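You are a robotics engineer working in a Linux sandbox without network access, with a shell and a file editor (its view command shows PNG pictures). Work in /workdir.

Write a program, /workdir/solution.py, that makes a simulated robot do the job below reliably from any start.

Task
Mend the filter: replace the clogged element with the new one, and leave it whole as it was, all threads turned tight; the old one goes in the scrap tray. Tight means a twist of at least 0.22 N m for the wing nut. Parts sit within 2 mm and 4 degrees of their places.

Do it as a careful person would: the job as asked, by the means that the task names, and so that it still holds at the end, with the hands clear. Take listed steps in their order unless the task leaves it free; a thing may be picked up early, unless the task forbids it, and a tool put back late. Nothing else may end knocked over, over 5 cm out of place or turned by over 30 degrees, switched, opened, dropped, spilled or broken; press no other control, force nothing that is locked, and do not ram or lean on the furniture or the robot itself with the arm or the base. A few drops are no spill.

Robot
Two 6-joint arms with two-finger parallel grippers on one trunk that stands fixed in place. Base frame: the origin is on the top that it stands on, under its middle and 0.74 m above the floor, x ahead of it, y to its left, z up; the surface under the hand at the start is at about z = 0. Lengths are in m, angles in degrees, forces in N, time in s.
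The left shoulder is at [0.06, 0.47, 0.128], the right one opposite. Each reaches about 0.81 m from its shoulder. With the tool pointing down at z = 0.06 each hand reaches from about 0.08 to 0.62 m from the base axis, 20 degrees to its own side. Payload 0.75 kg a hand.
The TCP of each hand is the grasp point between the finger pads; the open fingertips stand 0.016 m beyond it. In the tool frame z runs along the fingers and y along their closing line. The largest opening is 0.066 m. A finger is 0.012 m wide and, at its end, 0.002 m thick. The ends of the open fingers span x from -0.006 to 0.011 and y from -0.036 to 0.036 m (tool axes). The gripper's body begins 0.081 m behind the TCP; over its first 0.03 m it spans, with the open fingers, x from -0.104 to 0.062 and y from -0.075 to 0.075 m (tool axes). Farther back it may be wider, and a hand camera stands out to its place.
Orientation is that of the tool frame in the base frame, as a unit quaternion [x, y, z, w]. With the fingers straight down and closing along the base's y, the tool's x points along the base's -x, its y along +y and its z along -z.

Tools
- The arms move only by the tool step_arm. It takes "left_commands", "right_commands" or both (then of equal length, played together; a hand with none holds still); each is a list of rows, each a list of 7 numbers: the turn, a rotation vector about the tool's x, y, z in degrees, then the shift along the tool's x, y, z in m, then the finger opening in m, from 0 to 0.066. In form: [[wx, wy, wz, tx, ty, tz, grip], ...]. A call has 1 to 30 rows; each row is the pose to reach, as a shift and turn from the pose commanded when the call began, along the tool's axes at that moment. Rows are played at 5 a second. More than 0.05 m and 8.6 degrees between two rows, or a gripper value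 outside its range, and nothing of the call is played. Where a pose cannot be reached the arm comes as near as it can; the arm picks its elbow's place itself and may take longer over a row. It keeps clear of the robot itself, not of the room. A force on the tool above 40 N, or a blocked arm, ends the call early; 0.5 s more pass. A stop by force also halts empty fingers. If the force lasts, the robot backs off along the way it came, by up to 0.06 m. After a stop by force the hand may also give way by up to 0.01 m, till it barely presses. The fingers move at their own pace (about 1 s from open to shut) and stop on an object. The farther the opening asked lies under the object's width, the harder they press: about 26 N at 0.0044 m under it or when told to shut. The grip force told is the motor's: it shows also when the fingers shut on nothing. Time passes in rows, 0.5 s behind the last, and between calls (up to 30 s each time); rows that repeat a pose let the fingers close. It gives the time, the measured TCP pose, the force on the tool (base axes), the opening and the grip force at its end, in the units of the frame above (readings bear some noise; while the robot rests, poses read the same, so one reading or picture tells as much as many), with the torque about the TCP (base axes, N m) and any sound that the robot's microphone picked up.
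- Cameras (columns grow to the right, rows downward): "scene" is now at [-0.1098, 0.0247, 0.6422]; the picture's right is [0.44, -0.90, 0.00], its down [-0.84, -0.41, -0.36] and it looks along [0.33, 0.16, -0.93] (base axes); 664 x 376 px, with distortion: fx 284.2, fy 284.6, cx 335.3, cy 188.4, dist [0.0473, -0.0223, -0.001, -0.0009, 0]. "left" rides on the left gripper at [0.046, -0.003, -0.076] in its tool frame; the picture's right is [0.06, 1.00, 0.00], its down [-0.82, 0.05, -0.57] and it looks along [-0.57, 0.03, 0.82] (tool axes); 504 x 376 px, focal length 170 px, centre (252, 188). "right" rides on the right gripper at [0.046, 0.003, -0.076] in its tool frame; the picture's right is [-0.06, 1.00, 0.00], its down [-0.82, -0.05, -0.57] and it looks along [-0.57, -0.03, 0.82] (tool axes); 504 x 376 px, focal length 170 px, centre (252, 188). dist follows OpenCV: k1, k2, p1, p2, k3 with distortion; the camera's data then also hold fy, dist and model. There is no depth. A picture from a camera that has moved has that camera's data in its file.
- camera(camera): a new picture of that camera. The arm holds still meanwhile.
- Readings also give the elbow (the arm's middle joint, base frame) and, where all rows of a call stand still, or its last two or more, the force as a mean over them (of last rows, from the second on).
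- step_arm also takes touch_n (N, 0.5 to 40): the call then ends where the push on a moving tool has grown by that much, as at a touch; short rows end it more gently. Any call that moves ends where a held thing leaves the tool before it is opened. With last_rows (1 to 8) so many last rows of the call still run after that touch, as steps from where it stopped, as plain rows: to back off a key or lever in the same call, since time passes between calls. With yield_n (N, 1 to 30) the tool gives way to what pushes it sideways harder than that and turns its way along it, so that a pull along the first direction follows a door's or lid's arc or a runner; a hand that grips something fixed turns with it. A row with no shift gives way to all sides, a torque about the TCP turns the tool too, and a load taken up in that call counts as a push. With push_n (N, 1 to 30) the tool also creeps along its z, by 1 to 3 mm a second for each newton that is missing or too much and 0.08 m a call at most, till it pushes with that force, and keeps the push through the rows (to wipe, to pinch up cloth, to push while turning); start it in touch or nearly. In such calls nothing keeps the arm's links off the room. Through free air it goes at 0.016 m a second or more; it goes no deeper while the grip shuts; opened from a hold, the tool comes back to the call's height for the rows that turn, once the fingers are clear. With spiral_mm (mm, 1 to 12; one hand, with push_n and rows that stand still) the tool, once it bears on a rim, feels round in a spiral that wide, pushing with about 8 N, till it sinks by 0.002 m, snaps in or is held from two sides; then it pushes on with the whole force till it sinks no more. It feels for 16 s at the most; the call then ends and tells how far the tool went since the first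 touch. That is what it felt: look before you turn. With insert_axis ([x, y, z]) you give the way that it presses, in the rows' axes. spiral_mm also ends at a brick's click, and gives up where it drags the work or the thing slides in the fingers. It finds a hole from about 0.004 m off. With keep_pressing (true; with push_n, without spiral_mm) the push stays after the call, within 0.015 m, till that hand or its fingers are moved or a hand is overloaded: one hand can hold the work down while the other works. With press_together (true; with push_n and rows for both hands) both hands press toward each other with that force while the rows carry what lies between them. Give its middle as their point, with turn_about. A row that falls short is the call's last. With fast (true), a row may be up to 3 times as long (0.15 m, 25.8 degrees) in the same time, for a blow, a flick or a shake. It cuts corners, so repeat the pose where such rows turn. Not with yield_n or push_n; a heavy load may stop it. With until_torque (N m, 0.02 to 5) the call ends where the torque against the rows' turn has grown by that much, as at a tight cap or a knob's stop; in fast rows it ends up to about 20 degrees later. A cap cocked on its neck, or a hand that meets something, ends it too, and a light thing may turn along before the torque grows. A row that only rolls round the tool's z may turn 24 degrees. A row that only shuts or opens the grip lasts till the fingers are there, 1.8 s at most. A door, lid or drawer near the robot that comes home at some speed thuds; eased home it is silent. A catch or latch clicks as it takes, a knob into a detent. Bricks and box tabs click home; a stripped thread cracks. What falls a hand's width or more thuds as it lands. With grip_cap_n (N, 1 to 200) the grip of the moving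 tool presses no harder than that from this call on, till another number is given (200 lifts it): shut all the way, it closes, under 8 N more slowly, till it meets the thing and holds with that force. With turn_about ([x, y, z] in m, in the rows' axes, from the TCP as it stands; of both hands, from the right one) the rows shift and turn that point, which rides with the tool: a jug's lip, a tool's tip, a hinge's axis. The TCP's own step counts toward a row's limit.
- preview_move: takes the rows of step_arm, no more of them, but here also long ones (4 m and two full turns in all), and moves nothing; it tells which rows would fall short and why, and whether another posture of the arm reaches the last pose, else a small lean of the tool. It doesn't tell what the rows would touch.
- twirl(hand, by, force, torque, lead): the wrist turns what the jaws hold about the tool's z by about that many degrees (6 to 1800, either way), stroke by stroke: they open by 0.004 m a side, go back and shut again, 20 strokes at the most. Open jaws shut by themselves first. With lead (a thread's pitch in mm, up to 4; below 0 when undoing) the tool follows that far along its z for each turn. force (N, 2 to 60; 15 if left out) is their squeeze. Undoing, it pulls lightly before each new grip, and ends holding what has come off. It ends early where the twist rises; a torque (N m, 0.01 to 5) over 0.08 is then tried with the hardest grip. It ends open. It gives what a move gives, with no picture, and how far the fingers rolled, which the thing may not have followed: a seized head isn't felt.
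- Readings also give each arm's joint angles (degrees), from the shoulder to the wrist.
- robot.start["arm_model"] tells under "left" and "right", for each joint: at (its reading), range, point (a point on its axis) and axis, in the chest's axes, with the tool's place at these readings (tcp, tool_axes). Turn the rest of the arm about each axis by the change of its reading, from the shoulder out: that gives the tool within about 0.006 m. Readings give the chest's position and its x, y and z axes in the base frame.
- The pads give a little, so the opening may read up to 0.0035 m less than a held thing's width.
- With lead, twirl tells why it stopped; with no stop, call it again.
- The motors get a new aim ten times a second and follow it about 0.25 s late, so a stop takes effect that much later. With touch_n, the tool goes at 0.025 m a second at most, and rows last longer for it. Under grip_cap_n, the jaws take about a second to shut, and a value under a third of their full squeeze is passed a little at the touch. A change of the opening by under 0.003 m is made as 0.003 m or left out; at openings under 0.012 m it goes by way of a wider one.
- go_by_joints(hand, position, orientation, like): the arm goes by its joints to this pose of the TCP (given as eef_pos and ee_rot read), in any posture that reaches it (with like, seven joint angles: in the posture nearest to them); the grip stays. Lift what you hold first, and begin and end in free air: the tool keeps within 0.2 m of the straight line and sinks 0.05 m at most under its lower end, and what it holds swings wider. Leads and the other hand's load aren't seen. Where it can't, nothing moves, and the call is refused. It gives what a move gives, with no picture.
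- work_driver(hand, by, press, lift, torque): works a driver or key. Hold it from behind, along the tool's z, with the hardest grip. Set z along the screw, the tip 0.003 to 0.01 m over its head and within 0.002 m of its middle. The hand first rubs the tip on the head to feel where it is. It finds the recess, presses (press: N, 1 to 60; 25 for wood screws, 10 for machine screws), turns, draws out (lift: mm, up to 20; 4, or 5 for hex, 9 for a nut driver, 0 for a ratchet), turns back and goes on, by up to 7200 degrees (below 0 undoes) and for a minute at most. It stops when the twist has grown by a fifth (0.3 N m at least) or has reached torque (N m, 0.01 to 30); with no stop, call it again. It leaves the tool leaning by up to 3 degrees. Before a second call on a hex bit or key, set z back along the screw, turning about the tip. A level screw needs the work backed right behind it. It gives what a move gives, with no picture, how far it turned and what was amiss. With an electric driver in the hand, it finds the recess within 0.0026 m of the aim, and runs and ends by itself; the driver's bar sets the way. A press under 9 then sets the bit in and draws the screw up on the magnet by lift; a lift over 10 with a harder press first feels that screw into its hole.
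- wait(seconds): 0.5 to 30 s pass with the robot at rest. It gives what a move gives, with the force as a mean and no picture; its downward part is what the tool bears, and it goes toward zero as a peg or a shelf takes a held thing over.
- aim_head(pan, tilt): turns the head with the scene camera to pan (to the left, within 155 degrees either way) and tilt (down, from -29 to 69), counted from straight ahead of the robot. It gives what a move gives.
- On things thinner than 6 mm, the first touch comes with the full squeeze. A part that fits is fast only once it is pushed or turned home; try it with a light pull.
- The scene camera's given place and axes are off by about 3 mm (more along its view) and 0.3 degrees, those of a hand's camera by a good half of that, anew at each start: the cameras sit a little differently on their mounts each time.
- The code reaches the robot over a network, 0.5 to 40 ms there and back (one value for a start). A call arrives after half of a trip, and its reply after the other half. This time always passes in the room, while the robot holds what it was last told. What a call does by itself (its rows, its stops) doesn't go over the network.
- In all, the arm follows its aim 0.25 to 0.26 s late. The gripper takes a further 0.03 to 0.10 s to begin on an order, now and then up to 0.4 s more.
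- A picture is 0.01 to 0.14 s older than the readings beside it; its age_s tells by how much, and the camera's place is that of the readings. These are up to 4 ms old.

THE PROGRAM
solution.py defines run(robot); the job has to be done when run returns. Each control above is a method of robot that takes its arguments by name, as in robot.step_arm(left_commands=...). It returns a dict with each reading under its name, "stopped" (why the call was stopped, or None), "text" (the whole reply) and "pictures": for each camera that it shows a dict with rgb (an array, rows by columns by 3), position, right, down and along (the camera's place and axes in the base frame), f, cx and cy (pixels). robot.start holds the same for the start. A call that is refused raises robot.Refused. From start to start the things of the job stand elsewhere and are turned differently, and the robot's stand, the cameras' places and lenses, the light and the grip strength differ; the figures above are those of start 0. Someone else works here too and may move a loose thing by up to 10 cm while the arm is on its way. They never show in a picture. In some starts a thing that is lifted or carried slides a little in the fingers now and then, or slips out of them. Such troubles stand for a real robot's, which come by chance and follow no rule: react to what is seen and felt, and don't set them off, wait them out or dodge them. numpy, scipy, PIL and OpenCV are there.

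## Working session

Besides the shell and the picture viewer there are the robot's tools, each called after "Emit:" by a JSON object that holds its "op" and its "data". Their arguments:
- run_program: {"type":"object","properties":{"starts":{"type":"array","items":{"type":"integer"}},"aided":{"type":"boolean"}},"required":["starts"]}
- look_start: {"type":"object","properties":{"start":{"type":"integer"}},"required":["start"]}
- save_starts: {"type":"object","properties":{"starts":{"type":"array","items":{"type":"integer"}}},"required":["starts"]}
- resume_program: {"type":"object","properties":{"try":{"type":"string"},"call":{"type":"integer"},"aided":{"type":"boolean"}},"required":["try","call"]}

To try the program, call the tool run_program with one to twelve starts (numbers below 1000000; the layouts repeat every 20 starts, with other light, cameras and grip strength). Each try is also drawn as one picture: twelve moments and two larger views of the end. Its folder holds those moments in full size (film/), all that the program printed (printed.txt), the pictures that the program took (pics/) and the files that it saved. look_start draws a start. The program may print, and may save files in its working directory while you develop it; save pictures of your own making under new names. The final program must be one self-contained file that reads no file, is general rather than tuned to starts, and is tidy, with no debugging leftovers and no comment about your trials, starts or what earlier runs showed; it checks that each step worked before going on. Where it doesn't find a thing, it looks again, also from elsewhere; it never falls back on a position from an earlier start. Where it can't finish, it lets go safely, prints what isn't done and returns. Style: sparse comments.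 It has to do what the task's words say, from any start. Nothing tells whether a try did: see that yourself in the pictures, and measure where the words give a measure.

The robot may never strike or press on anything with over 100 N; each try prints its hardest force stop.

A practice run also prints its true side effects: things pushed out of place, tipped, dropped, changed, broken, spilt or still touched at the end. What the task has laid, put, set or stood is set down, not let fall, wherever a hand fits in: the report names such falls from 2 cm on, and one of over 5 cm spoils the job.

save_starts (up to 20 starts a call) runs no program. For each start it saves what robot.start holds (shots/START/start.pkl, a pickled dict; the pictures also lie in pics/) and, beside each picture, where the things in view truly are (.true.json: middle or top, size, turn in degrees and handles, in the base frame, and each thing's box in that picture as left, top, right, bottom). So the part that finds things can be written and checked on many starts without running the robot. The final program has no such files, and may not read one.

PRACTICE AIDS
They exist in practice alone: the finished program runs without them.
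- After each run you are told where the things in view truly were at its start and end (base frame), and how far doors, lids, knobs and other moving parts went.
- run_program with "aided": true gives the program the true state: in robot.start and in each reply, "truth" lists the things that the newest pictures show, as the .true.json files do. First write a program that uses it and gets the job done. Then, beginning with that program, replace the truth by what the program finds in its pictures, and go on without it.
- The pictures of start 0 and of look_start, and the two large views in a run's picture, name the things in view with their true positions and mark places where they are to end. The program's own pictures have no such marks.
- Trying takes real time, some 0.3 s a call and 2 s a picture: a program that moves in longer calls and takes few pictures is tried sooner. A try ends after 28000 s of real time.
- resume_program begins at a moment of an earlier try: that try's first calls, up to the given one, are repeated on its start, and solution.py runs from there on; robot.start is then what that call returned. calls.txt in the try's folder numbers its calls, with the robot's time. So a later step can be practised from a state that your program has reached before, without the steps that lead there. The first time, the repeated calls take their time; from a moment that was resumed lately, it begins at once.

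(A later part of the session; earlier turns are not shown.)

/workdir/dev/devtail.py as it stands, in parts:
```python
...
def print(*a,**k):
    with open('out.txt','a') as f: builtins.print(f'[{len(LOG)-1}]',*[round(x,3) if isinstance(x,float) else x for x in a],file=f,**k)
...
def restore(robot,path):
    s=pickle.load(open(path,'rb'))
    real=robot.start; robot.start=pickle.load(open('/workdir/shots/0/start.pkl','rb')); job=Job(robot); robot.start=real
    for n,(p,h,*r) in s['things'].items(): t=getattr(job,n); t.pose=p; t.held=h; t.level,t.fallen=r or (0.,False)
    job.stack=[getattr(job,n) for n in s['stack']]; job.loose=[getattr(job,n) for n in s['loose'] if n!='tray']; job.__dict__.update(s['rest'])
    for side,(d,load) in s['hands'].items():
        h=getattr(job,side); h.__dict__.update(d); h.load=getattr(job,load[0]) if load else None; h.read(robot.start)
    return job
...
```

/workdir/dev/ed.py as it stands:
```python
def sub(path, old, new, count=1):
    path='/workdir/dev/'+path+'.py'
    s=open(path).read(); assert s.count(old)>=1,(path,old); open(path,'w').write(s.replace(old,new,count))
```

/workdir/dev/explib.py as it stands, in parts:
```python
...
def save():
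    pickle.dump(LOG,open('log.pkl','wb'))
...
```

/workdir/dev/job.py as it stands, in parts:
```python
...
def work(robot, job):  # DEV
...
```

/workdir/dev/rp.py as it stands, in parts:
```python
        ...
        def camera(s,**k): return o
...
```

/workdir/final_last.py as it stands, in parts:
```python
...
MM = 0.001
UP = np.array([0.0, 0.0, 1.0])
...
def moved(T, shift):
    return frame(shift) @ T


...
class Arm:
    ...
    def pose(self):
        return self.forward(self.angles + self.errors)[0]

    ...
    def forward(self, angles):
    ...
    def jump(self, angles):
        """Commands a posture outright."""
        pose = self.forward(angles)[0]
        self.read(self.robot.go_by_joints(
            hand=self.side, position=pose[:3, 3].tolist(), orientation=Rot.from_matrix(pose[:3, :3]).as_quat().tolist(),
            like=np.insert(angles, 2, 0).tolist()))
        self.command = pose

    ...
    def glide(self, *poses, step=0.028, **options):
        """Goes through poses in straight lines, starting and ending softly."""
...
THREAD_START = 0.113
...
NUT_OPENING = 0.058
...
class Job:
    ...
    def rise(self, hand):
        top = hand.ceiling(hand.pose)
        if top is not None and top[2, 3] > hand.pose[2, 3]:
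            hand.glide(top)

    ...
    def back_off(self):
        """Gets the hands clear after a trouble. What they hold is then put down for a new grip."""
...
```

```bash
cd /workdir; W=220 ./o 035_start501; cat runs/035_start501/calls.txt | sed -n 60,90p; cat dev/rp.py | head -40; cat runs/034_start501/pics/090_right.json
```

```text
[4] found filter [ 361.86 -123.58 0. ] 0.676
[4] found scrap tray [366.74 1.11 0. ] 0.807
[4] found new element [ 195.29 -112.88 0. ] 0.749
[6] mount 0.832 [-0.87 0.72 1.28 -0.07 -0.11 -0.13]
[15] on rod wing nut 0.62 0.85 [ 0.64 -0. 105.45 0.04 -0.01 90.09]
[18] on rod wing nut 0.57 0.92 [ -1.43 0.86 105.27 0.11 0.12 89.96]
[19] closed wing nut 0.017 0.017 [ 0.54 -0.22 18.33]
[20] stroke 180 0.818 106.087 [0.2, 0.3, -2.8] [-0.08 0.2 -0.11] 35.0
[24] on rod wing nut 0.58 0.94 [ -1.55 0.98 105.83 0.15 0.17 89.73]
[25] closed wing nut 0.016 0.017 [ 0.08 -0.75 20.25]
[26] stroke 180 0.829 106.661 [-6.0, -5.1, -4.4] [-0.16 -0.17 -0.1 ] 43.5
[31] closed wing nut 0.017 0.017 [ 1.06 -0.06 14.3 ]
[32] stroke 180 0.738 107.189 [-1.0, -0.5, -7.6] [ 0.38 0. -0.1 ] 53.5
[36] on rod wing nut 0.57 0.95 [ -1.53 0.84 106.99 0.12 0.16 89.75]
[38] closed wing nut 0.017 0.017 [ 0.76 -0.47 18.54]
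[39] stroke 180 0.707 107.701 [-1.0, -1.5, 0.7] [ 0.01 0.15 -0.1 ] 63.5
[44] closed wing nut 0.016 0.017 [-0.77 -0.17 20.31]
[45] stroke 180 0.879 108.501 [-3.0, -2.0, -8.7] [ 0.19 0.02 -0.1 ] 73.0
[50] closed wing nut 0.017 0.017 [ 1.25 -0. 17.21]
[51] stroke 180 0.582 108.824 [-5.6, -6.5, -10.6] [ 0.17 -0.14 -0.1 ] 82.9
[55] on rod wing nut 0.67 0.97 [ -1.47 0.36 108.06 -0.02 0.01 88.53]
[56] closed wing nut 0.017 0.017 [-0.73 -0.35 19.66]
[57] stroke 180 0.718 108.78 [-0.8, -4.3, -1.7] [-0.03 0.25 -0.11] 91.3
[62] closed wing nut 0.017 0.017 [-0.36 -0.12 18.15]
[63] stroke 180 0.967 109.655 [-5.9, -4.0, -11.1] [ 0.17 -0.09 -0.14] 101.0
[68] closed wing nut 0.017 0.017 [ 0.54 -0.05 18.22]
[69] stroke 180 0.496 109.808 [-3.4, -3.5, -7.1] [-0.06 -0.05 -0.08] 110.8
[73] on rod wing nut 0.75 0.98 [ -1.22 0.97 110.72 -0. 0.06 86.38]
[75] closed wing nut 0.016 0.017 [ 1.86 -0.14 20.99]
[76] stroke 180 1.071 111.831 [0.9, -0.3, -4.0] [ 0.06 -0.16 -0.12] 120.5
[82] closed wing nut 0.017 0.017 [ 0.53 -0.06 17.73]
[83] stroke 180 5.566 116.913 [1.0, 0.8, -4.5] [ 0.02 -0.03 -0.08] 131.6
60 95.6 s step_arm
61 97.1 s step_arm
62 98.4 s step_arm
63 101.0 s step_arm
64 101.7 s step_arm
65 103.0 s step_arm
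66 105.5 s step_arm
67 107.0 s step_arm
68 108.3 s step_arm
69 110.8 s step_arm
70 111.5 s step_arm
71 112.8 s step_arm
72 115.4 s step_arm
73 115.4 s camera
74 116.6 s step_arm
75 118.0 s step_arm
76 120.5 s step_arm
77 121.3 s step_arm
78 122.6 s step_arm
79 125.1 s step_arm
80 126.6 s step_arm
81 127.7 s step_arm
82 129.0 s step_arm
83 131.6 s step_arm
84 133.7 s step_arm
85 135.6 s step_arm
from vis import *
@functools.lru_cache(1)
def log_of(run): return pickle.load(open(f'/workdir/runs/{run}/log.pkl','rb'))
def job_at(run,call):
    """Job in the last marked state before this call, and the log."""
    d=f'/workdir/runs/{run}'; L=log_of(run)
    import re
    marks=[(int(m.group(1)),m.group(2)) for m in re.finditer(r'^\[(\d+)\] == (\S+)',open(d+'/out.txt').read(),re.M)]
    tag=[t for c,t in marks if c<=call][-1]
    s=pickle.load(open(f'{d}/state_{tag}.pkl','rb'))
    class R: start=L[0][1] if 'left' in L[0][1].get('pictures',{}) else pickle.load(open('/workdir/shots/0/start.pkl','rb'))
    job=Job(R)
    for n,(p,h,l,f) in s['things'].items(): t=getattr(job,n); t.pose,t.held,t.level,t.fallen=p,h,l,f
    job.stack=[getattr(job,n) for n in s['stack']]; job.loose=[getattr(job,n) for n in s['loose']]; job.__dict__.update(s['rest'])
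    for side,(dd,load) in s['hands'].items():
        h=getattr(job,side); h.__dict__.update(dd); h.load=getattr(job,load[0]) if load else None
    return job,L
def pic_at(job,L,call):
    o=L[call][1]
    class R:
        def camera(s,**k): return o
    if 'scene' in o['pictures']: job.robot=R(); return job.scene()
    h=job.right if 'right' in o['pictures'] else job.left
    h.robot=R(); h.read([x for n,x in L[:call] if 'right_eef_pos' in x][-1]); return h.look()
{"position": [0.365, -0.0757, 0.2113], "right": [0.9963, -0.0805, -0.0295], "down": [-0.0498, -0.8231, 0.5658], "along": [-0.0699, -0.5623, -0.824], "f": 169.9, "cx": 252.0, "cy": 188.0, "age_s": 0.038}
```

```bash
cd /workdir; cat > dev/e18.py <<'EOF'
def main(robot):
    s=robot.start
    print(s['text'][:1500])
    for cam in ('right','scene'):
        o=robot.camera(camera=cam)
        for t in o.get('truth',[]):
            if 'nut' in t['name']: print(t)
EOF
./mk e18
```

```text
(no output)
```

Emit:
{"op": "resume_program", "data": {"try": "034_start501", "call": 81, "aided": true}}

```text
start 501: the program ran to its end; ended at 129 s after 2 calls; force stops 0; side effects: filter nut is still touched; picture: runs/036_start501/film.png
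truly, at the start (base frame, m): new element middle [0.196, -0.11, 0.028], turned 138.0 degrees; filter cover middle [0.36, -0.12, 0.067], turned -90.0 degrees; wing nut middle [0.36, -0.12, 0.116], turned -90.0 degrees; scrap tray top [0.363, 0.004, 0.004], turned 82.0 degrees; scrap tray middle [0.363, 0.004, 0.015], turned 82.0 degrees; filter leaflet middle [0.588, -0.115, 0.133], turned -100.0 degrees; gauging probe middle [0.27, 0.37, 0.066], turned -90.0 degrees
truly, at the end (base frame, m): new element middle [0.196, -0.11, 0.028], turned 138.0 degrees; filter cover middle [0.36, -0.12, 0.067], turned -90.0 degrees; wing nut middle [0.359, -0.122, 0.125], turned 86.0 degrees; scrap tray top [0.363, 0.004, 0.004], turned 82.0 degrees; scrap tray middle [0.363, 0.004, 0.015], turned 82.0 degrees; filter leaflet middle [0.588, -0.115, 0.133], turned -100.0 degrees; gauging probe middle [0.27, 0.37, 0.066], turned -90.0 degrees; probe slide middle [0.409, 0.432, 0.079], slid to 0.0 (shut 0.0, open 0.042); swing arm middle [0.423, 0.447, 0.08], turned to 80.0 degrees (shut 0.0, open 80.0); copper test workpiece middle [0.36, 0.73, 0.008], turned -90.0 degrees; probe leaflet middle [0.619, 0.54, 0.133], turned -90.0 degrees
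truly, parts that move: probe slide slides from 0 (shut) to 42 (open) mm: 0 at the start, 0 to 0 on the way, 0 at the end; swing arm turns from 0 (shut) to 80 (open) degrees: 80 at the start, 80 to 80 on the way, 80 at the end
```

Emit:
{"op": "resume_program", "data": {"try": "034_start501", "call": 84, "aided": true}}

```text
start 501: the program ran to its end; ended at 134 s after 2 calls; force stops 0; side effects: none; picture: runs/037_start501/film.png
truly, at the start (base frame, m): new element middle [0.196, -0.11, 0.028], turned 138.0 degrees; filter cover middle [0.36, -0.12, 0.067], turned -90.0 degrees; wing nut middle [0.36, -0.12, 0.116], turned -90.0 degrees; scrap tray top [0.363, 0.004, 0.004], turned 82.0 degrees; scrap tray middle [0.363, 0.004, 0.015], turned 82.0 degrees; filter leaflet middle [0.588, -0.115, 0.133], turned -100.0 degrees; gauging probe middle [0.27, 0.37, 0.066], turned -90.0 degrees
truly, at the end (base frame, m): new element middle [0.196, -0.11, 0.028], turned 138.0 degrees; filter cover middle [0.36, -0.12, 0.067], turned -90.0 degrees; wing nut middle [0.353, -0.118, 0.119], turned 101.0 degrees; scrap tray top [0.363, 0.004, 0.004], turned 82.0 degrees; scrap tray middle [0.363, 0.004, 0.015], turned 82.0 degrees; filter leaflet middle [0.588, -0.115, 0.133], turned -100.0 degrees; gauging probe middle [0.27, 0.37, 0.066], turned -90.0 degrees; probe slide middle [0.409, 0.432, 0.079], slid to 0.0 (shut 0.0, open 0.042); swing arm middle [0.423, 0.447, 0.08], turned to 80.0 degrees (shut 0.0, open 80.0); copper test workpiece middle [0.36, 0.73, 0.008], turned -90.0 degrees; probe leaflet middle [0.619, 0.54, 0.133], turned -90.0 degrees
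truly, parts that move: probe slide slides from 0 (shut) to 42 (open) mm: 0 at the start, 0 to 0 on the way, 0 at the end; swing arm turns from 0 (shut) to 80 (open) degrees: 80 at the start, 80 to 80 on the way, 80 at the end
```

Emit:
{"op": "resume_program", "data": {"try": "034_start501", "call": 86, "aided": true}}

```text
start 501: the program ran to its end; ended at 136 s after 2 calls; force stops 0; side effects: none; picture: runs/038_start501/film.png
truly, at the start (base frame, m): new element middle [0.196, -0.11, 0.028], turned 138.0 degrees; filter cover middle [0.36, -0.12, 0.067], turned -90.0 degrees; wing nut middle [0.36, -0.12, 0.116], turned -90.0 degrees; scrap tray top [0.363, 0.004, 0.004], turned 82.0 degrees; scrap tray middle [0.363, 0.004, 0.015], turned 82.0 degrees; filter leaflet middle [0.588, -0.115, 0.133], turned -100.0 degrees; gauging probe middle [0.27, 0.37, 0.066], turned -90.0 degrees
truly, at the end (base frame, m): new element middle [0.196, -0.11, 0.028], turned 138.0 degrees; filter cover middle [0.36, -0.12, 0.067], turned -90.0 degrees; wing nut middle [0.361, -0.12, 0.116], turned 91.0 degrees; scrap tray top [0.363, 0.004, 0.004], turned 82.0 degrees; scrap tray middle [0.363, 0.004, 0.015], turned 82.0 degrees; filter leaflet middle [0.588, -0.115, 0.133], turned -100.0 degrees; gauging probe middle [0.27, 0.37, 0.066], turned -90.0 degrees; probe slide middle [0.409, 0.432, 0.079], slid to 0.0 (shut 0.0, open 0.042); swing arm middle [0.423, 0.447, 0.08], turned to 80.0 degrees (shut 0.0, open 80.0); copper test workpiece middle [0.36, 0.73, 0.008], turned -90.0 degrees; probe leaflet middle [0.619, 0.54, 0.133], turned -90.0 degrees
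truly, parts that move: probe slide slides from 0 (shut) to 42 (open) mm: 0 at the start, 0 to 0 on the way, 0 at the end; swing arm turns from 0 (shut) to 80 (open) degrees: 80 at the start, 80 to 80 on the way, 80 at the end
```

```bash
cd /workdir; for r in 036 037 038; do echo == $r; cat runs/${r}_start501/out.txt | cut -c1-500 | grep -v left_; done; python3 - <<'EOF'
from PIL import Image, ImageDraw
import glob, os
fs=[sorted(glob.glob(f'runs/{r}_start501/pics/*_right.png'))[-1] for r in ('036','037','038')]
im=Image.new('RGB',(1500,500))
for i,f in enumerate(fs):
    a=Image.open(f).convert('RGB').crop((182,110,322,250)).resize((500,500),Image.LANCZOS)
    ImageDraw.Draw(a).text((4,4),f,fill=(255,255,0)); im.paste(a,(i*500,0))
im.save('v.png')
EOF
```

```text
== 036
[0] clock: 129.2
right_eef_pos: [0.3589, -0.1224, 0.1354]
right_ee_rot: [-0.694, 0.72, 0.02, -0.003]
right_ft_force: [-0.7, 0.6, -3.9]
right_ft_torque: [0.11, 0.0, -0.13]
right_gripper_width: 0.0167
right_finger_force: 33.2
right_joint angles: [48.3, 21.1, 0.0, 78.8, 2.4, 80.3, -40.1]
right_elbow: [0.1691, -0.3482, 0.3868]
right joints allow a turn about the tool's z of: [210.0, -130.0]
chest position: [-0.0001, 0.0001, 0.1279]
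chest axes: [[1.0, 0.0, 0.0], [0.0, 1.0, 0.0], [0.0, 0.0, 1.0]]
head pan, tilt: [0.0, 65.0]
[1] {'name': 'wing nut', 'centre': [0.359, -0.122, 0.125], 'size': [0.042, 0.018, 0.02], 'yaw': 86.0, 'tilt': 0, 'foot_top_z': [0.115, 0.135]}
[2] {'name': 'wing nut', 'centre': [0.359, -0.122, 0.125], 'size': [0.042, 0.018, 0.02], 'yaw': 86.0, 'tilt': 0, 'foot_top_z': [0.115, 0.135]}
== 037
[0] clock: 133.7
right_eef_pos: [0.3594, -0.1228, 0.1361]
right_ee_rot: [0.718, 0.696, -0.003, -0.019]
right_ft_force: [-1.2, -1.0, -2.4]
right_ft_torque: [0.05, -0.09, 0.05]
right_gripper_width: 0.0585
right_finger_force: 0.0
right_joint angles: [48.2, 21.0, 0.0, 78.8, 2.3, 80.3, 139.6]
right_elbow: [0.1691, -0.3482, 0.3868]
right joints allow a turn about the tool's z of: [30.0, -310.0]
chest position: [-0.0001, 0.0001, 0.1279]
chest axes: [[1.0, 0.0, 0.0], [0.0, 1.0, 0.0], [0.0, 0.0, 1.0]]
head pan, tilt: [0.0, 65.0]
[1] {'name': 'wing nut', 'centre': [0.353, -0.118, 0.119], 'size': [0.042, 0.018, 0.02], 'yaw': 101.0, 'tilt': 32, 'foot_top_z': [0.101, 0.138]}
[2] {'name': 'wing nut', 'centre': [0.353, -0.118, 0.119], 'size': [0.042, 0.018, 0.02], 'yaw': 101.0, 'tilt': 32, 'foot_top_z': [0.101, 0.138]}
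== 038
[0] clock: 136.4
right_eef_pos: [0.3599, -0.1225, 0.1363]
right_ee_rot: [0.721, 0.693, -0.002, -0.019]
right_ft_force: [1.3, 1.5, -1.7]
right_mean force: [1.36, 1.76, -1.28]
right_ft_torque: [-0.06, 0.12, 0.01]
right_gripper_width: 0.0279
right_finger_force: 0.1
right_joint angles: [48.3, 21.0, 0.0, 78.8, 2.2, 80.2, 140.2]
right_elbow: [0.169, -0.3482, 0.387]
right joints allow a turn about the tool's z of: [30.0, -310.0]
chest position: [-0.0001, 0.0001, 0.1279]
chest axes: [[1.0, 0.0, 0.0], [0.0, 1.0, 0.0], [0.0, 0.0, 1.0]]
head pan, tilt: [0.0, 65.0]
[1] {'name': 'wing nut', 'centre': [0.361, -0.12, 0.116], 'size': [0.042, 0.018, 0.02], 'yaw': 91.0, 'tilt': 0, 'foot_top_z': [0.106, 0.126]}
[2] {'name': 'wing nut', 'centre': [0.361, -0.12, 0.116], 'size': [0.042, 0.018, 0.02], 'yaw': 91.0, 'tilt': 0, 'foot_top_z': [0.106, 0.126]}
```

View /workdir/v.png

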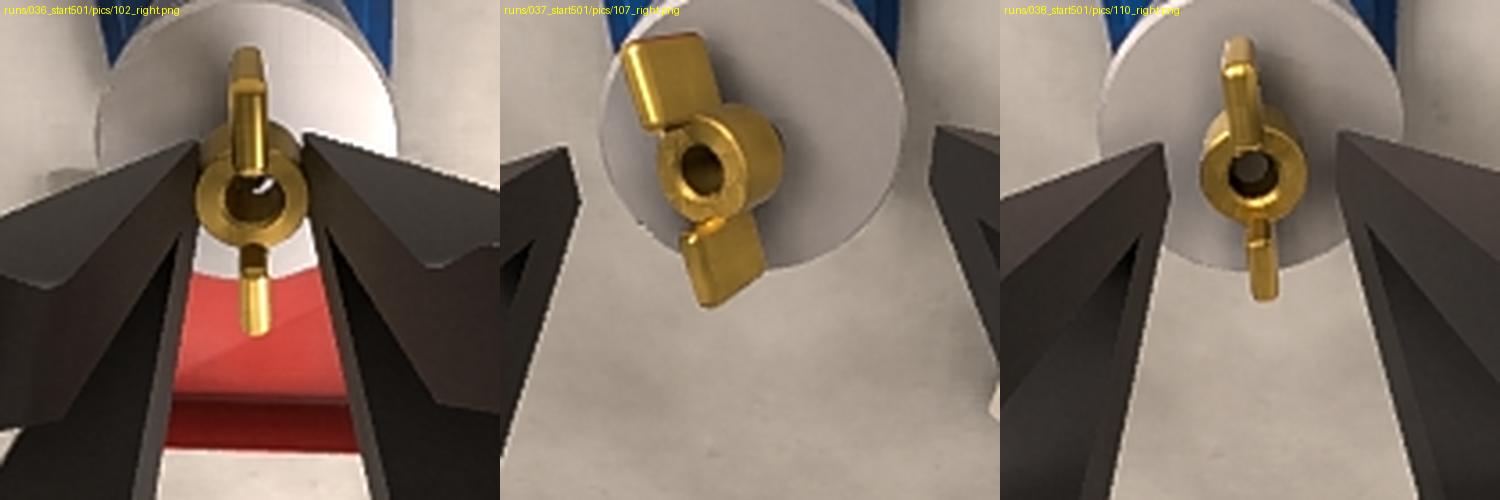

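```bash
cd /workdir; python3 - <<'EOF'
import glob,re
for f in sorted(glob.glob('runs/0[23]*/out.txt')):
    L=[l for l in open(f) if re.match(r'\[\d+\] stroke \d+ -?[\d.]+ ',l)]
    if len(L)>5: print(f[5:-8], len(L), ' '.join(f"{float(l.split()[3]):.1f}" for l in L), '|', ' '.join(l.split()[4] for l in L[-3:]))
EOF
```

```text
023_start102 11 0.9 1.7 1.0 1.9 0.8 1.2 1.0 1.4 0.9 1.4 5.4 | 111.893 112.596 117.933
023_start103 11 1.0 0.8 0.8 0.6 0.6 0.9 1.1 1.0 0.8 0.8 3.9 | 113.204 112.65 116.437
023_start108 11 1.4 1.8 2.6 2.5 3.6 3.7 4.7 4.3 3.4 1.8 7.9 | 112.717 112.71 120.719
023_start112 11 1.4 1.8 3.1 1.7 1.0 1.1 1.5 1.1 1.4 1.9 5.6 | 114.413 113.699 119.335
023_start113 12 1.5 1.9 2.7 2.0 2.7 1.1 2.7 3.4 1.5 1.5 1.8 7.6 | 113.69 115.479 123.13
023_start114 11 0.9 1.0 0.9 0.5 0.8 0.7 0.6 1.0 0.9 1.0 3.2 | 112.793 112.921 116.151
023_start117 11 0.9 0.8 0.9 1.0 1.1 1.1 1.3 3.5 1.2 1.5 3.8 | 115.644 111.112 114.922
023_start119 12 1.1 1.4 1.6 4.0 1.0 1.6 4.6 1.2 1.6 4.4 1.9 6.5 | 115.246 117.264 117.238
026_start108 11 0.5 0.6 0.7 0.9 0.9 0.5 0.7 0.8 1.5 3.8 4.5 | 111.928 114.282 115.602
026_start112 11 0.6 0.8 0.9 0.6 0.9 0.8 1.5 2.9 1.6 2.1 5.4 | 113.321 113.701 117.665
026_start200 11 0.5 0.6 0.6 0.9 0.9 0.7 0.6 0.4 0.7 0.8 4.2 | 109.964 112.411 116.49
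026_start201 11 0.7 0.6 0.9 0.5 0.9 0.6 0.8 0.8 0.9 0.9 3.6 | 110.008 111.412 114.745
026_start204 11 0.7 0.8 0.9 0.4 0.6 0.4 0.5 0.7 0.7 0.7 3.6 | 109.857 110.971 114.513
026_start205 11 0.9 0.9 1.1 1.1 0.6 0.6 1.2 0.6 1.7 1.2 4.4 | 111.641 112.523 116.433
026_start206 12 0.7 0.8 0.7 0.7 0.7 0.7 0.7 1.0 0.9 0.7 2.2 4.5 | 111.709 113.85 116.776
026_start207 11 0.8 0.5 0.7 0.5 0.6 0.6 1.0 1.1 0.7 1.4 3.7 | 112.519 114.113 117.031
026_start209 12 0.5 0.5 0.6 0.9 0.6 0.5 0.4 0.3 0.9 0.7 2.8 5.0 | 111.76 114.508 117.281
026_start210 11 0.9 0.9 0.5 0.9 0.5 0.8 0.9 0.7 0.7 0.7 4.8 | 109.973 110.626 115.397
028_start13 11 0.7 0.6 0.6 0.5 0.6 0.4 0.9 0.8 0.8 0.7 3.3 | 111.976 112.796 116.026
028_start200 12 0.6 0.8 0.7 0.6 0.3 0.5 0.5 0.8 0.8 0.7 3.3 3.6 | 111.549 114.763 115.7
028_start209 11 0.6 0.7 0.5 0.6 0.8 0.5 0.7 0.7 0.7 0.9 6.1 | 111.169 111.559 117.367
028_start214 11 0.6 0.7 0.9 0.5 0.9 0.6 0.8 1.2 2.9 2.4 4.6 | 113.906 113.92 116.797
029_start13 12 0.6 0.6 0.9 0.7 0.5 0.7 0.6 0.6 0.7 0.9 0.6 5.3 | 112.598 112.93 118.276
029_start200 11 0.8 0.5 0.7 0.4 1.0 0.6 0.5 0.5 0.6 0.5 4.3 | 110.031 111.574 115.974
029_start214 11 0.8 0.7 0.7 0.6 0.8 0.7 2.0 1.5 1.8 3.3 5.1 | 112.956 114.392 116.881
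030_start301 11 0.7 0.7 0.8 0.8 0.7 0.7 0.8 0.8 0.6 1.0 4.2 | 109.424 111.062 114.914
030_start302 11 0.6 0.7 0.8 1.0 0.8 1.1 0.8 1.5 0.9 1.0 6.3 | 109.544 110.546 116.478
030_start304 11 0.6 0.5 0.7 0.6 0.6 1.5 0.7 2.4 2.2 2.5 5.2 | 112.869 113.712 116.968
030_start306 11 0.5 0.7 0.6 0.9 0.2 0.7 0.7 0.6 0.8 1.1 4.4 | 110.704 112.181 116.088
030_start307 11 0.7 0.5 0.7 0.7 0.7 0.7 0.6 1.1 1.9 1.1 5.0 | 113.399 112.68 117.229
030_start309 12 0.5 0.7 0.7 0.6 0.8 0.4 0.6 0.6 0.5 0.9 1.9 6.8 | 112.028 113.708 119.177
030_start310 11 0.8 0.8 0.9 0.5 0.7 0.6 0.5 0.4 1.1 0.8 3.3 | 111.566 112.801 115.975
030_start311 11 0.8 0.7 0.6 0.6 0.6 0.7 0.5 0.8 1.2 1.1 4.2 | 111.592 111.623 115.367
030_start312 11 0.8 0.7 0.4 1.2 0.7 0.8 0.7 0.7 0.5 1.9 5.9 | 109.621 112.656 117.345
030_start315 12 0.8 0.9 0.7 0.6 0.6 0.7 0.9 0.7 1.1 1.0 2.2 5.0 | 112.232 114.035 117.455
030_start316 12 0.8 0.8 0.8 0.8 0.6 0.9 0.5 1.1 0.7 0.8 2.3 4.8 | 111.411 113.55 116.676
030_start318 11 0.9 0.6 0.6 0.8 0.9 0.6 1.1 0.5 0.9 0.7 3.6 | 111.994 111.511 115.024
033_start311 11 0.8 0.6 0.6 1.0 0.6 0.7 0.7 0.4 1.3 1.8 3.1 | 111.536 112.419 114.336
033_start400 11 0.5 0.6 0.6 0.4 0.7 0.7 0.9 2.6 2.2 1.9 6.4 | 112.863 113.157 118.254
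033_start403 11 0.9 0.9 1.1 0.9 0.7 0.5 1.1 1.0 2.6 1.3 4.9 | 113.566 112.924 117.125
033_start405 11 0.5 0.8 1.2 0.7 0.8 1.0 0.5 1.0 0.8 1.3 4.5 | 111.803 113.165 116.99
033_start408 11 0.9 0.6 0.6 0.9 0.8 0.9 1.0 1.8 2.3 3.7 5.7 | 112.817 114.228 116.857
033_start413 12 0.9 0.9 0.8 0.8 0.6 0.8 0.7 0.9 0.9 0.8 2.7 4.7 | 111.905 114.462 117.066
033_start414 12 0.7 0.7 0.6 0.7 0.8 0.9 3.9 1.6 2.0 1.4 2.9 6.0 | 113.775 115.864 119.609
033_start417 11 0.5 0.6 0.6 0.8 0.5 0.2 1.1 0.5 1.0 0.7 4.5 | 112.394 112.116 116.548
033_start419 11 0.8 0.5 0.7 0.8 0.7 0.9 1.1 1.8 1.4 0.7 4.7 | 111.979 110.082 114.691
033_start422 11 0.9 0.5 0.8 0.8 1.0 0.7 1.2 0.7 0.7 1.2 7.0 | 109.376 111.465 117.932
033_start426 11 0.8 0.6 0.5 0.7 0.8 0.6 1.0 0.7 0.9 1.2 5.6 | 109.781 111.98 116.965
033_start431 12 0.6 0.6 0.6 0.3 0.4 0.8 0.6 0.3 0.7 0.9 1.8 3.5 | 111.43 112.899 115.201
035_start501 11 0.8 0.8 0.7 0.7 0.9 0.6 0.7 1.0 0.5 1.1 5.6 | 109.808 111.831 116.913
```

```bash
cd /workdir; for f in core models arm job; do cp dev/$f.py dev/${f}_v5.py; done; ./py - <<'EOF'
from ed import sub
sub('job','''    def unscrew(self):
''','''    def nut_follows(self, height):
        """Pulls lightly for as long as the nut gives. Returns whether it has got well above this height of the hand."""
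        hand, before = self.right, -1.0
        while before + 1.5 * MM < hand.pose[2, 3] < height + 0.011:
            before = hand.pose[2, 3]
            hand.glide(moved(hand.pose, 0.012 * UP), step=0.004, free=False, touch_n=9)
            print("  pull", (hand.pose[2, 3] - before) * 1000, (hand.pose[2, 3] - height) * 1000, hand.reply["right_ft_force"])  # DEV
        return hand.pose[2, 3] >= height + 0.011

    def unscrew(self):
''')
sub('job','''late = risen > THREAD_START - 2.5 * MM
''','''late = risen > THREAD_START - 2.5 * MM or stroke > 8
''')
sub('job','''            if late and hand.pose[2, 3] > height + 3 * MM:
                hand.glide(moved(hand.pose, 0.012 * UP), step=0.004, free=False, touch_n=8)
                if hand.pose[2, 3] > height + 0.01:
                    self.stack.remove(nut)
                    self.unseated = False
                    return self.rise(hand)
''','''            if late and self.nut_follows(height):
                self.stack.remove(nut)
                self.unseated = False
                return self.rise(hand)
''')
EOF
cat > dev/e19.py <<'EOF'
def main(robot):
    job=restore(robot,'/workdir/runs/035_start501/state_00.pkl'); h=job.right
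    h.grip=NUT_OPENING; h.command=h.forward(h.angles)[0]; h.jump(h.angles+h.lag.mean(0))
    job.back_off()
    work(robot,job)
EOF
./mk e19
```

```text
(no output)
```

Emit:
{"op": "resume_program", "data": {"try": "034_start501", "call": 86, "aided": true}}

```text
start 501: the program ran to its end; ended at 622 s after 293 calls; force stops 0; side effects: none; picture: runs/039_start501/film.png
truly, at the start (base frame, m): new element middle [0.196, -0.11, 0.028], turned 138.0 degrees; filter cover middle [0.36, -0.12, 0.067], turned -90.0 degrees; wing nut middle [0.36, -0.12, 0.116], turned -90.0 degrees; scrap tray top [0.363, 0.004, 0.004], turned 82.0 degrees; scrap tray middle [0.363, 0.004, 0.015], turned 82.0 degrees; filter leaflet middle [0.588, -0.115, 0.133], turned -100.0 degrees; gauging probe middle [0.27, 0.37, 0.066], turned -90.0 degrees
truly, at the end (base frame, m): filter cover middle [0.361, -0.12, 0.067], turned -90.0 degrees; wing nut middle [0.36, -0.12, 0.116], turned -68.0 degrees; clogged element middle [0.367, 0.004, 0.032], turned 41.0 degrees; scrap tray top [0.363, 0.004, 0.004], turned 82.0 degrees; gauging probe middle [0.27, 0.37, 0.066], turned -90.0 degrees; probe slide middle [0.409, 0.432, 0.079], slid to 0.0 (shut 0.0, open 0.042); swing arm middle [0.423, 0.447, 0.08], turned to 80.0 degrees (shut 0.0, open 80.0); copper test workpiece middle [0.36, 0.73, 0.008], turned -90.0 degrees; probe leaflet middle [0.619, 0.54, 0.133], turned -90.0 degrees
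truly, parts that move: probe slide slides from 0 (shut) to 42 (open) mm: 0 at the start, 0 to 0 on the way, 0 at the end; swing arm turns from 0 (shut) to 80 (open) degrees: 80 at the start, 80 to 80 on the way, 80 at the end
```

```bash
cd /workdir; W=170 ./o 039_start501 | sed -n 1,50p
```

```text
[7] on rod wing nut 0.66 0.84 [ 1.34 -0.2 105.37 0.06 -0.01 90.93]
[10] on rod wing nut 0.62 0.92 [ -1.59 0.95 105.48 0.05 0.1 91.19]
[11] closed wing nut 0.017 0.017 [-0.01 -0.42 17.82]
[12] stroke 180 1.303 106.781 [-3.7, -2.5, -3.1] [-0.04 0.12 -0.11] 157.1
[16] on rod wing nut 0.59 0.93 [ -1.77 1.43 105.34 0.13 0.17 90.24]
[17] closed wing nut 0.016 0.017 [-0.24 -0.55 20.56]
[18] stroke 180 1.694 107.033 [-3.2, -3.7, -1.8] [ 0.04 0.04 -0.09] 166.0
[23] closed wing nut 0.017 0.017 [ 0.04 0.05 16.54]
[24] stroke 180 3.21 109.174 [1.8, 1.3, -0.6] [-0.11 0.15 -0.08] 176.0
[28] on rod wing nut 0.69 0.97 [ -1.84 1.43 105.44 0.01 0.04 88.09]
[30] closed wing nut 0.016 0.017 [ 0.56 -0.78 20.48]
[31] stroke 180 2.131 107.577 [-3.1, -4.5, -2.2] [ 0.06 0.04 -0.1 ] 186.3
[36] closed wing nut 0.017 0.017 [ 0.71 0.34 15.86]
[37] stroke 180 3.061 109.124 [-0.7, 0.2, -4.7] [ 0.19 -0.05 -0.11] 196.5
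[41] closed wing nut 0.016 0.017 [-0.22 -0.21 19.1 ]
[42] stroke 180 1.915 108.607 [0.3, 0.5, -1.2] [-0.08 0.14 -0.1 ] 205.1
[46] on rod wing nut 0.78 0.94 [ -1.81 1.43 105.31 0.03 0.06 83.96]
[48] closed wing nut 0.016 0.017 [ 1.05 0.01 19.93]
[49] stroke 180 3.801 109.123 [0.2, -0.6, 1.3] [-0.01 -0.01 -0.12] 215.1
[54] closed wing nut 0.017 0.017 [-0.07 -0.38 15.69]
[55] stroke 180 3.97 109.905 [-2.8, -2.0, -2.9] [ 0.1 -0.09 -0.11] 225.0
[60] closed wing nut 0.017 0.017 [-0.91 0.2 19.61]
[61] stroke 180 3.203 109.775 [3.3, 4.0, 0.1] [-0.18 0.13 -0.08] 234.6
[65] on rod wing nut 0.7 0.96 [ -2.22 1.46 105.61 -0.09 -0.02 75.55]
[68] closed wing nut 0.016 0.017 [ 0.17 -0.13 20.99]
[69] stroke 180 7.038 112.655 [-2.5, -4.1, -3.2] [-0.06 0.09 -0.09] 245.7
[70] pull 9.395 16.433 [-0.5, -1.8, -4.8]
[72] park wing nut [ 0.28 -0.24 0. ] -270.0 -0.0 -0.011
[74] load wing nut 0.88 [-0.96 0.22 -0.34 0.42 -0.14 -0.01] 0.88 [-0.85 0.3 -0.8 0.78 0.02 0. ]
[75] lowered [ 0.21 1.85 -0.04] [-2.3, -1.8, 15.2]
[80] on rod cover 0.91 0.8 [-0.86 -0.08 27.98 -0.08 0.16 0. ]
[86] closed cover 0.055 0.056 [-0.15 -0.47 67.14]
[89] park cover [ 0.22 -0. 0. ] -270.0 -0.0 -0.215
[91] load cover 0.79 [ 0.75 0.01 0.8 -0.16 -0.43 0. ] 0.79 [ 0.76 0.01 0.85 -0.18 -0.47 0. ]
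[92] lowered [ 0.46 0. -0.04] [2.7, 3.3, 12.2]
[97] on rod collar 0.88 0.66 [-0.57 -0.51 90.29 0.05 -0.02 0. ]
[106] closed collar 0.033 0.033 [ 2.37 -0.64 21.2 ]
[109] park collar [ 0.36 -0.3 0. ] 90.0 0.0 0.127
[111] load collar 0.62 [ 0.26 -0.11 0.69 0.17 0.13 -0. ] 0.75 [-0.35 0.06 2.49 -0.34 -0.47 0. ]
[112] lowered [ 1.18 1.39 -2.65] [-3.7, -2.7, 9.6]
[118] on rod clogged element 0.63 0.73 [-0.4 -0.27 33.34 0.2 -0.04 0. ]
[120] closed clogged element 0.039 0.04 [ 1.57 -1.5 51.17]
[125] load clogged element 0.58 [ 0.49 0.17 0.15 -0.2 -0.65 0. ] 0.79 [-1.22 0.07 6.89 0.08 0.19 0. ]
[125] tray (0.776, 0.886, ([-2.65, -0.05, -3.2 , -0.08, -0.04, 0.25]))
[126] lowered [ 2.41 -0.58 -2.65] [5.3, 6.4, 5.7]
[132] seen new element 0.69 0.7 [ 3.02 -0.3 0. ] [ 199.16 -111.4 -0.73 0.07 0.05 0. ]
[134] seen new element 0.75 0.74 [-0.06 -0.38 0. ] [ 199.12 -111.76 0.18 0.12 0.01 -0. ]
[138] closed new element 0.039 0.04 [-1.92 0.64 48.48]
[141] load new element 0.8 [ 1.41 0.03 0.18 -0.24 -0.67 -0. ] 0.73 [ -3.09 0. 5.24 0.15 -17.95 0. ]
[148] aimed [ -0.54 -0.29 123.74] [-0.07 0.21 -0.16]
```

```bash
cd /workdir; ./mk e11
```

```text
(no output)
```

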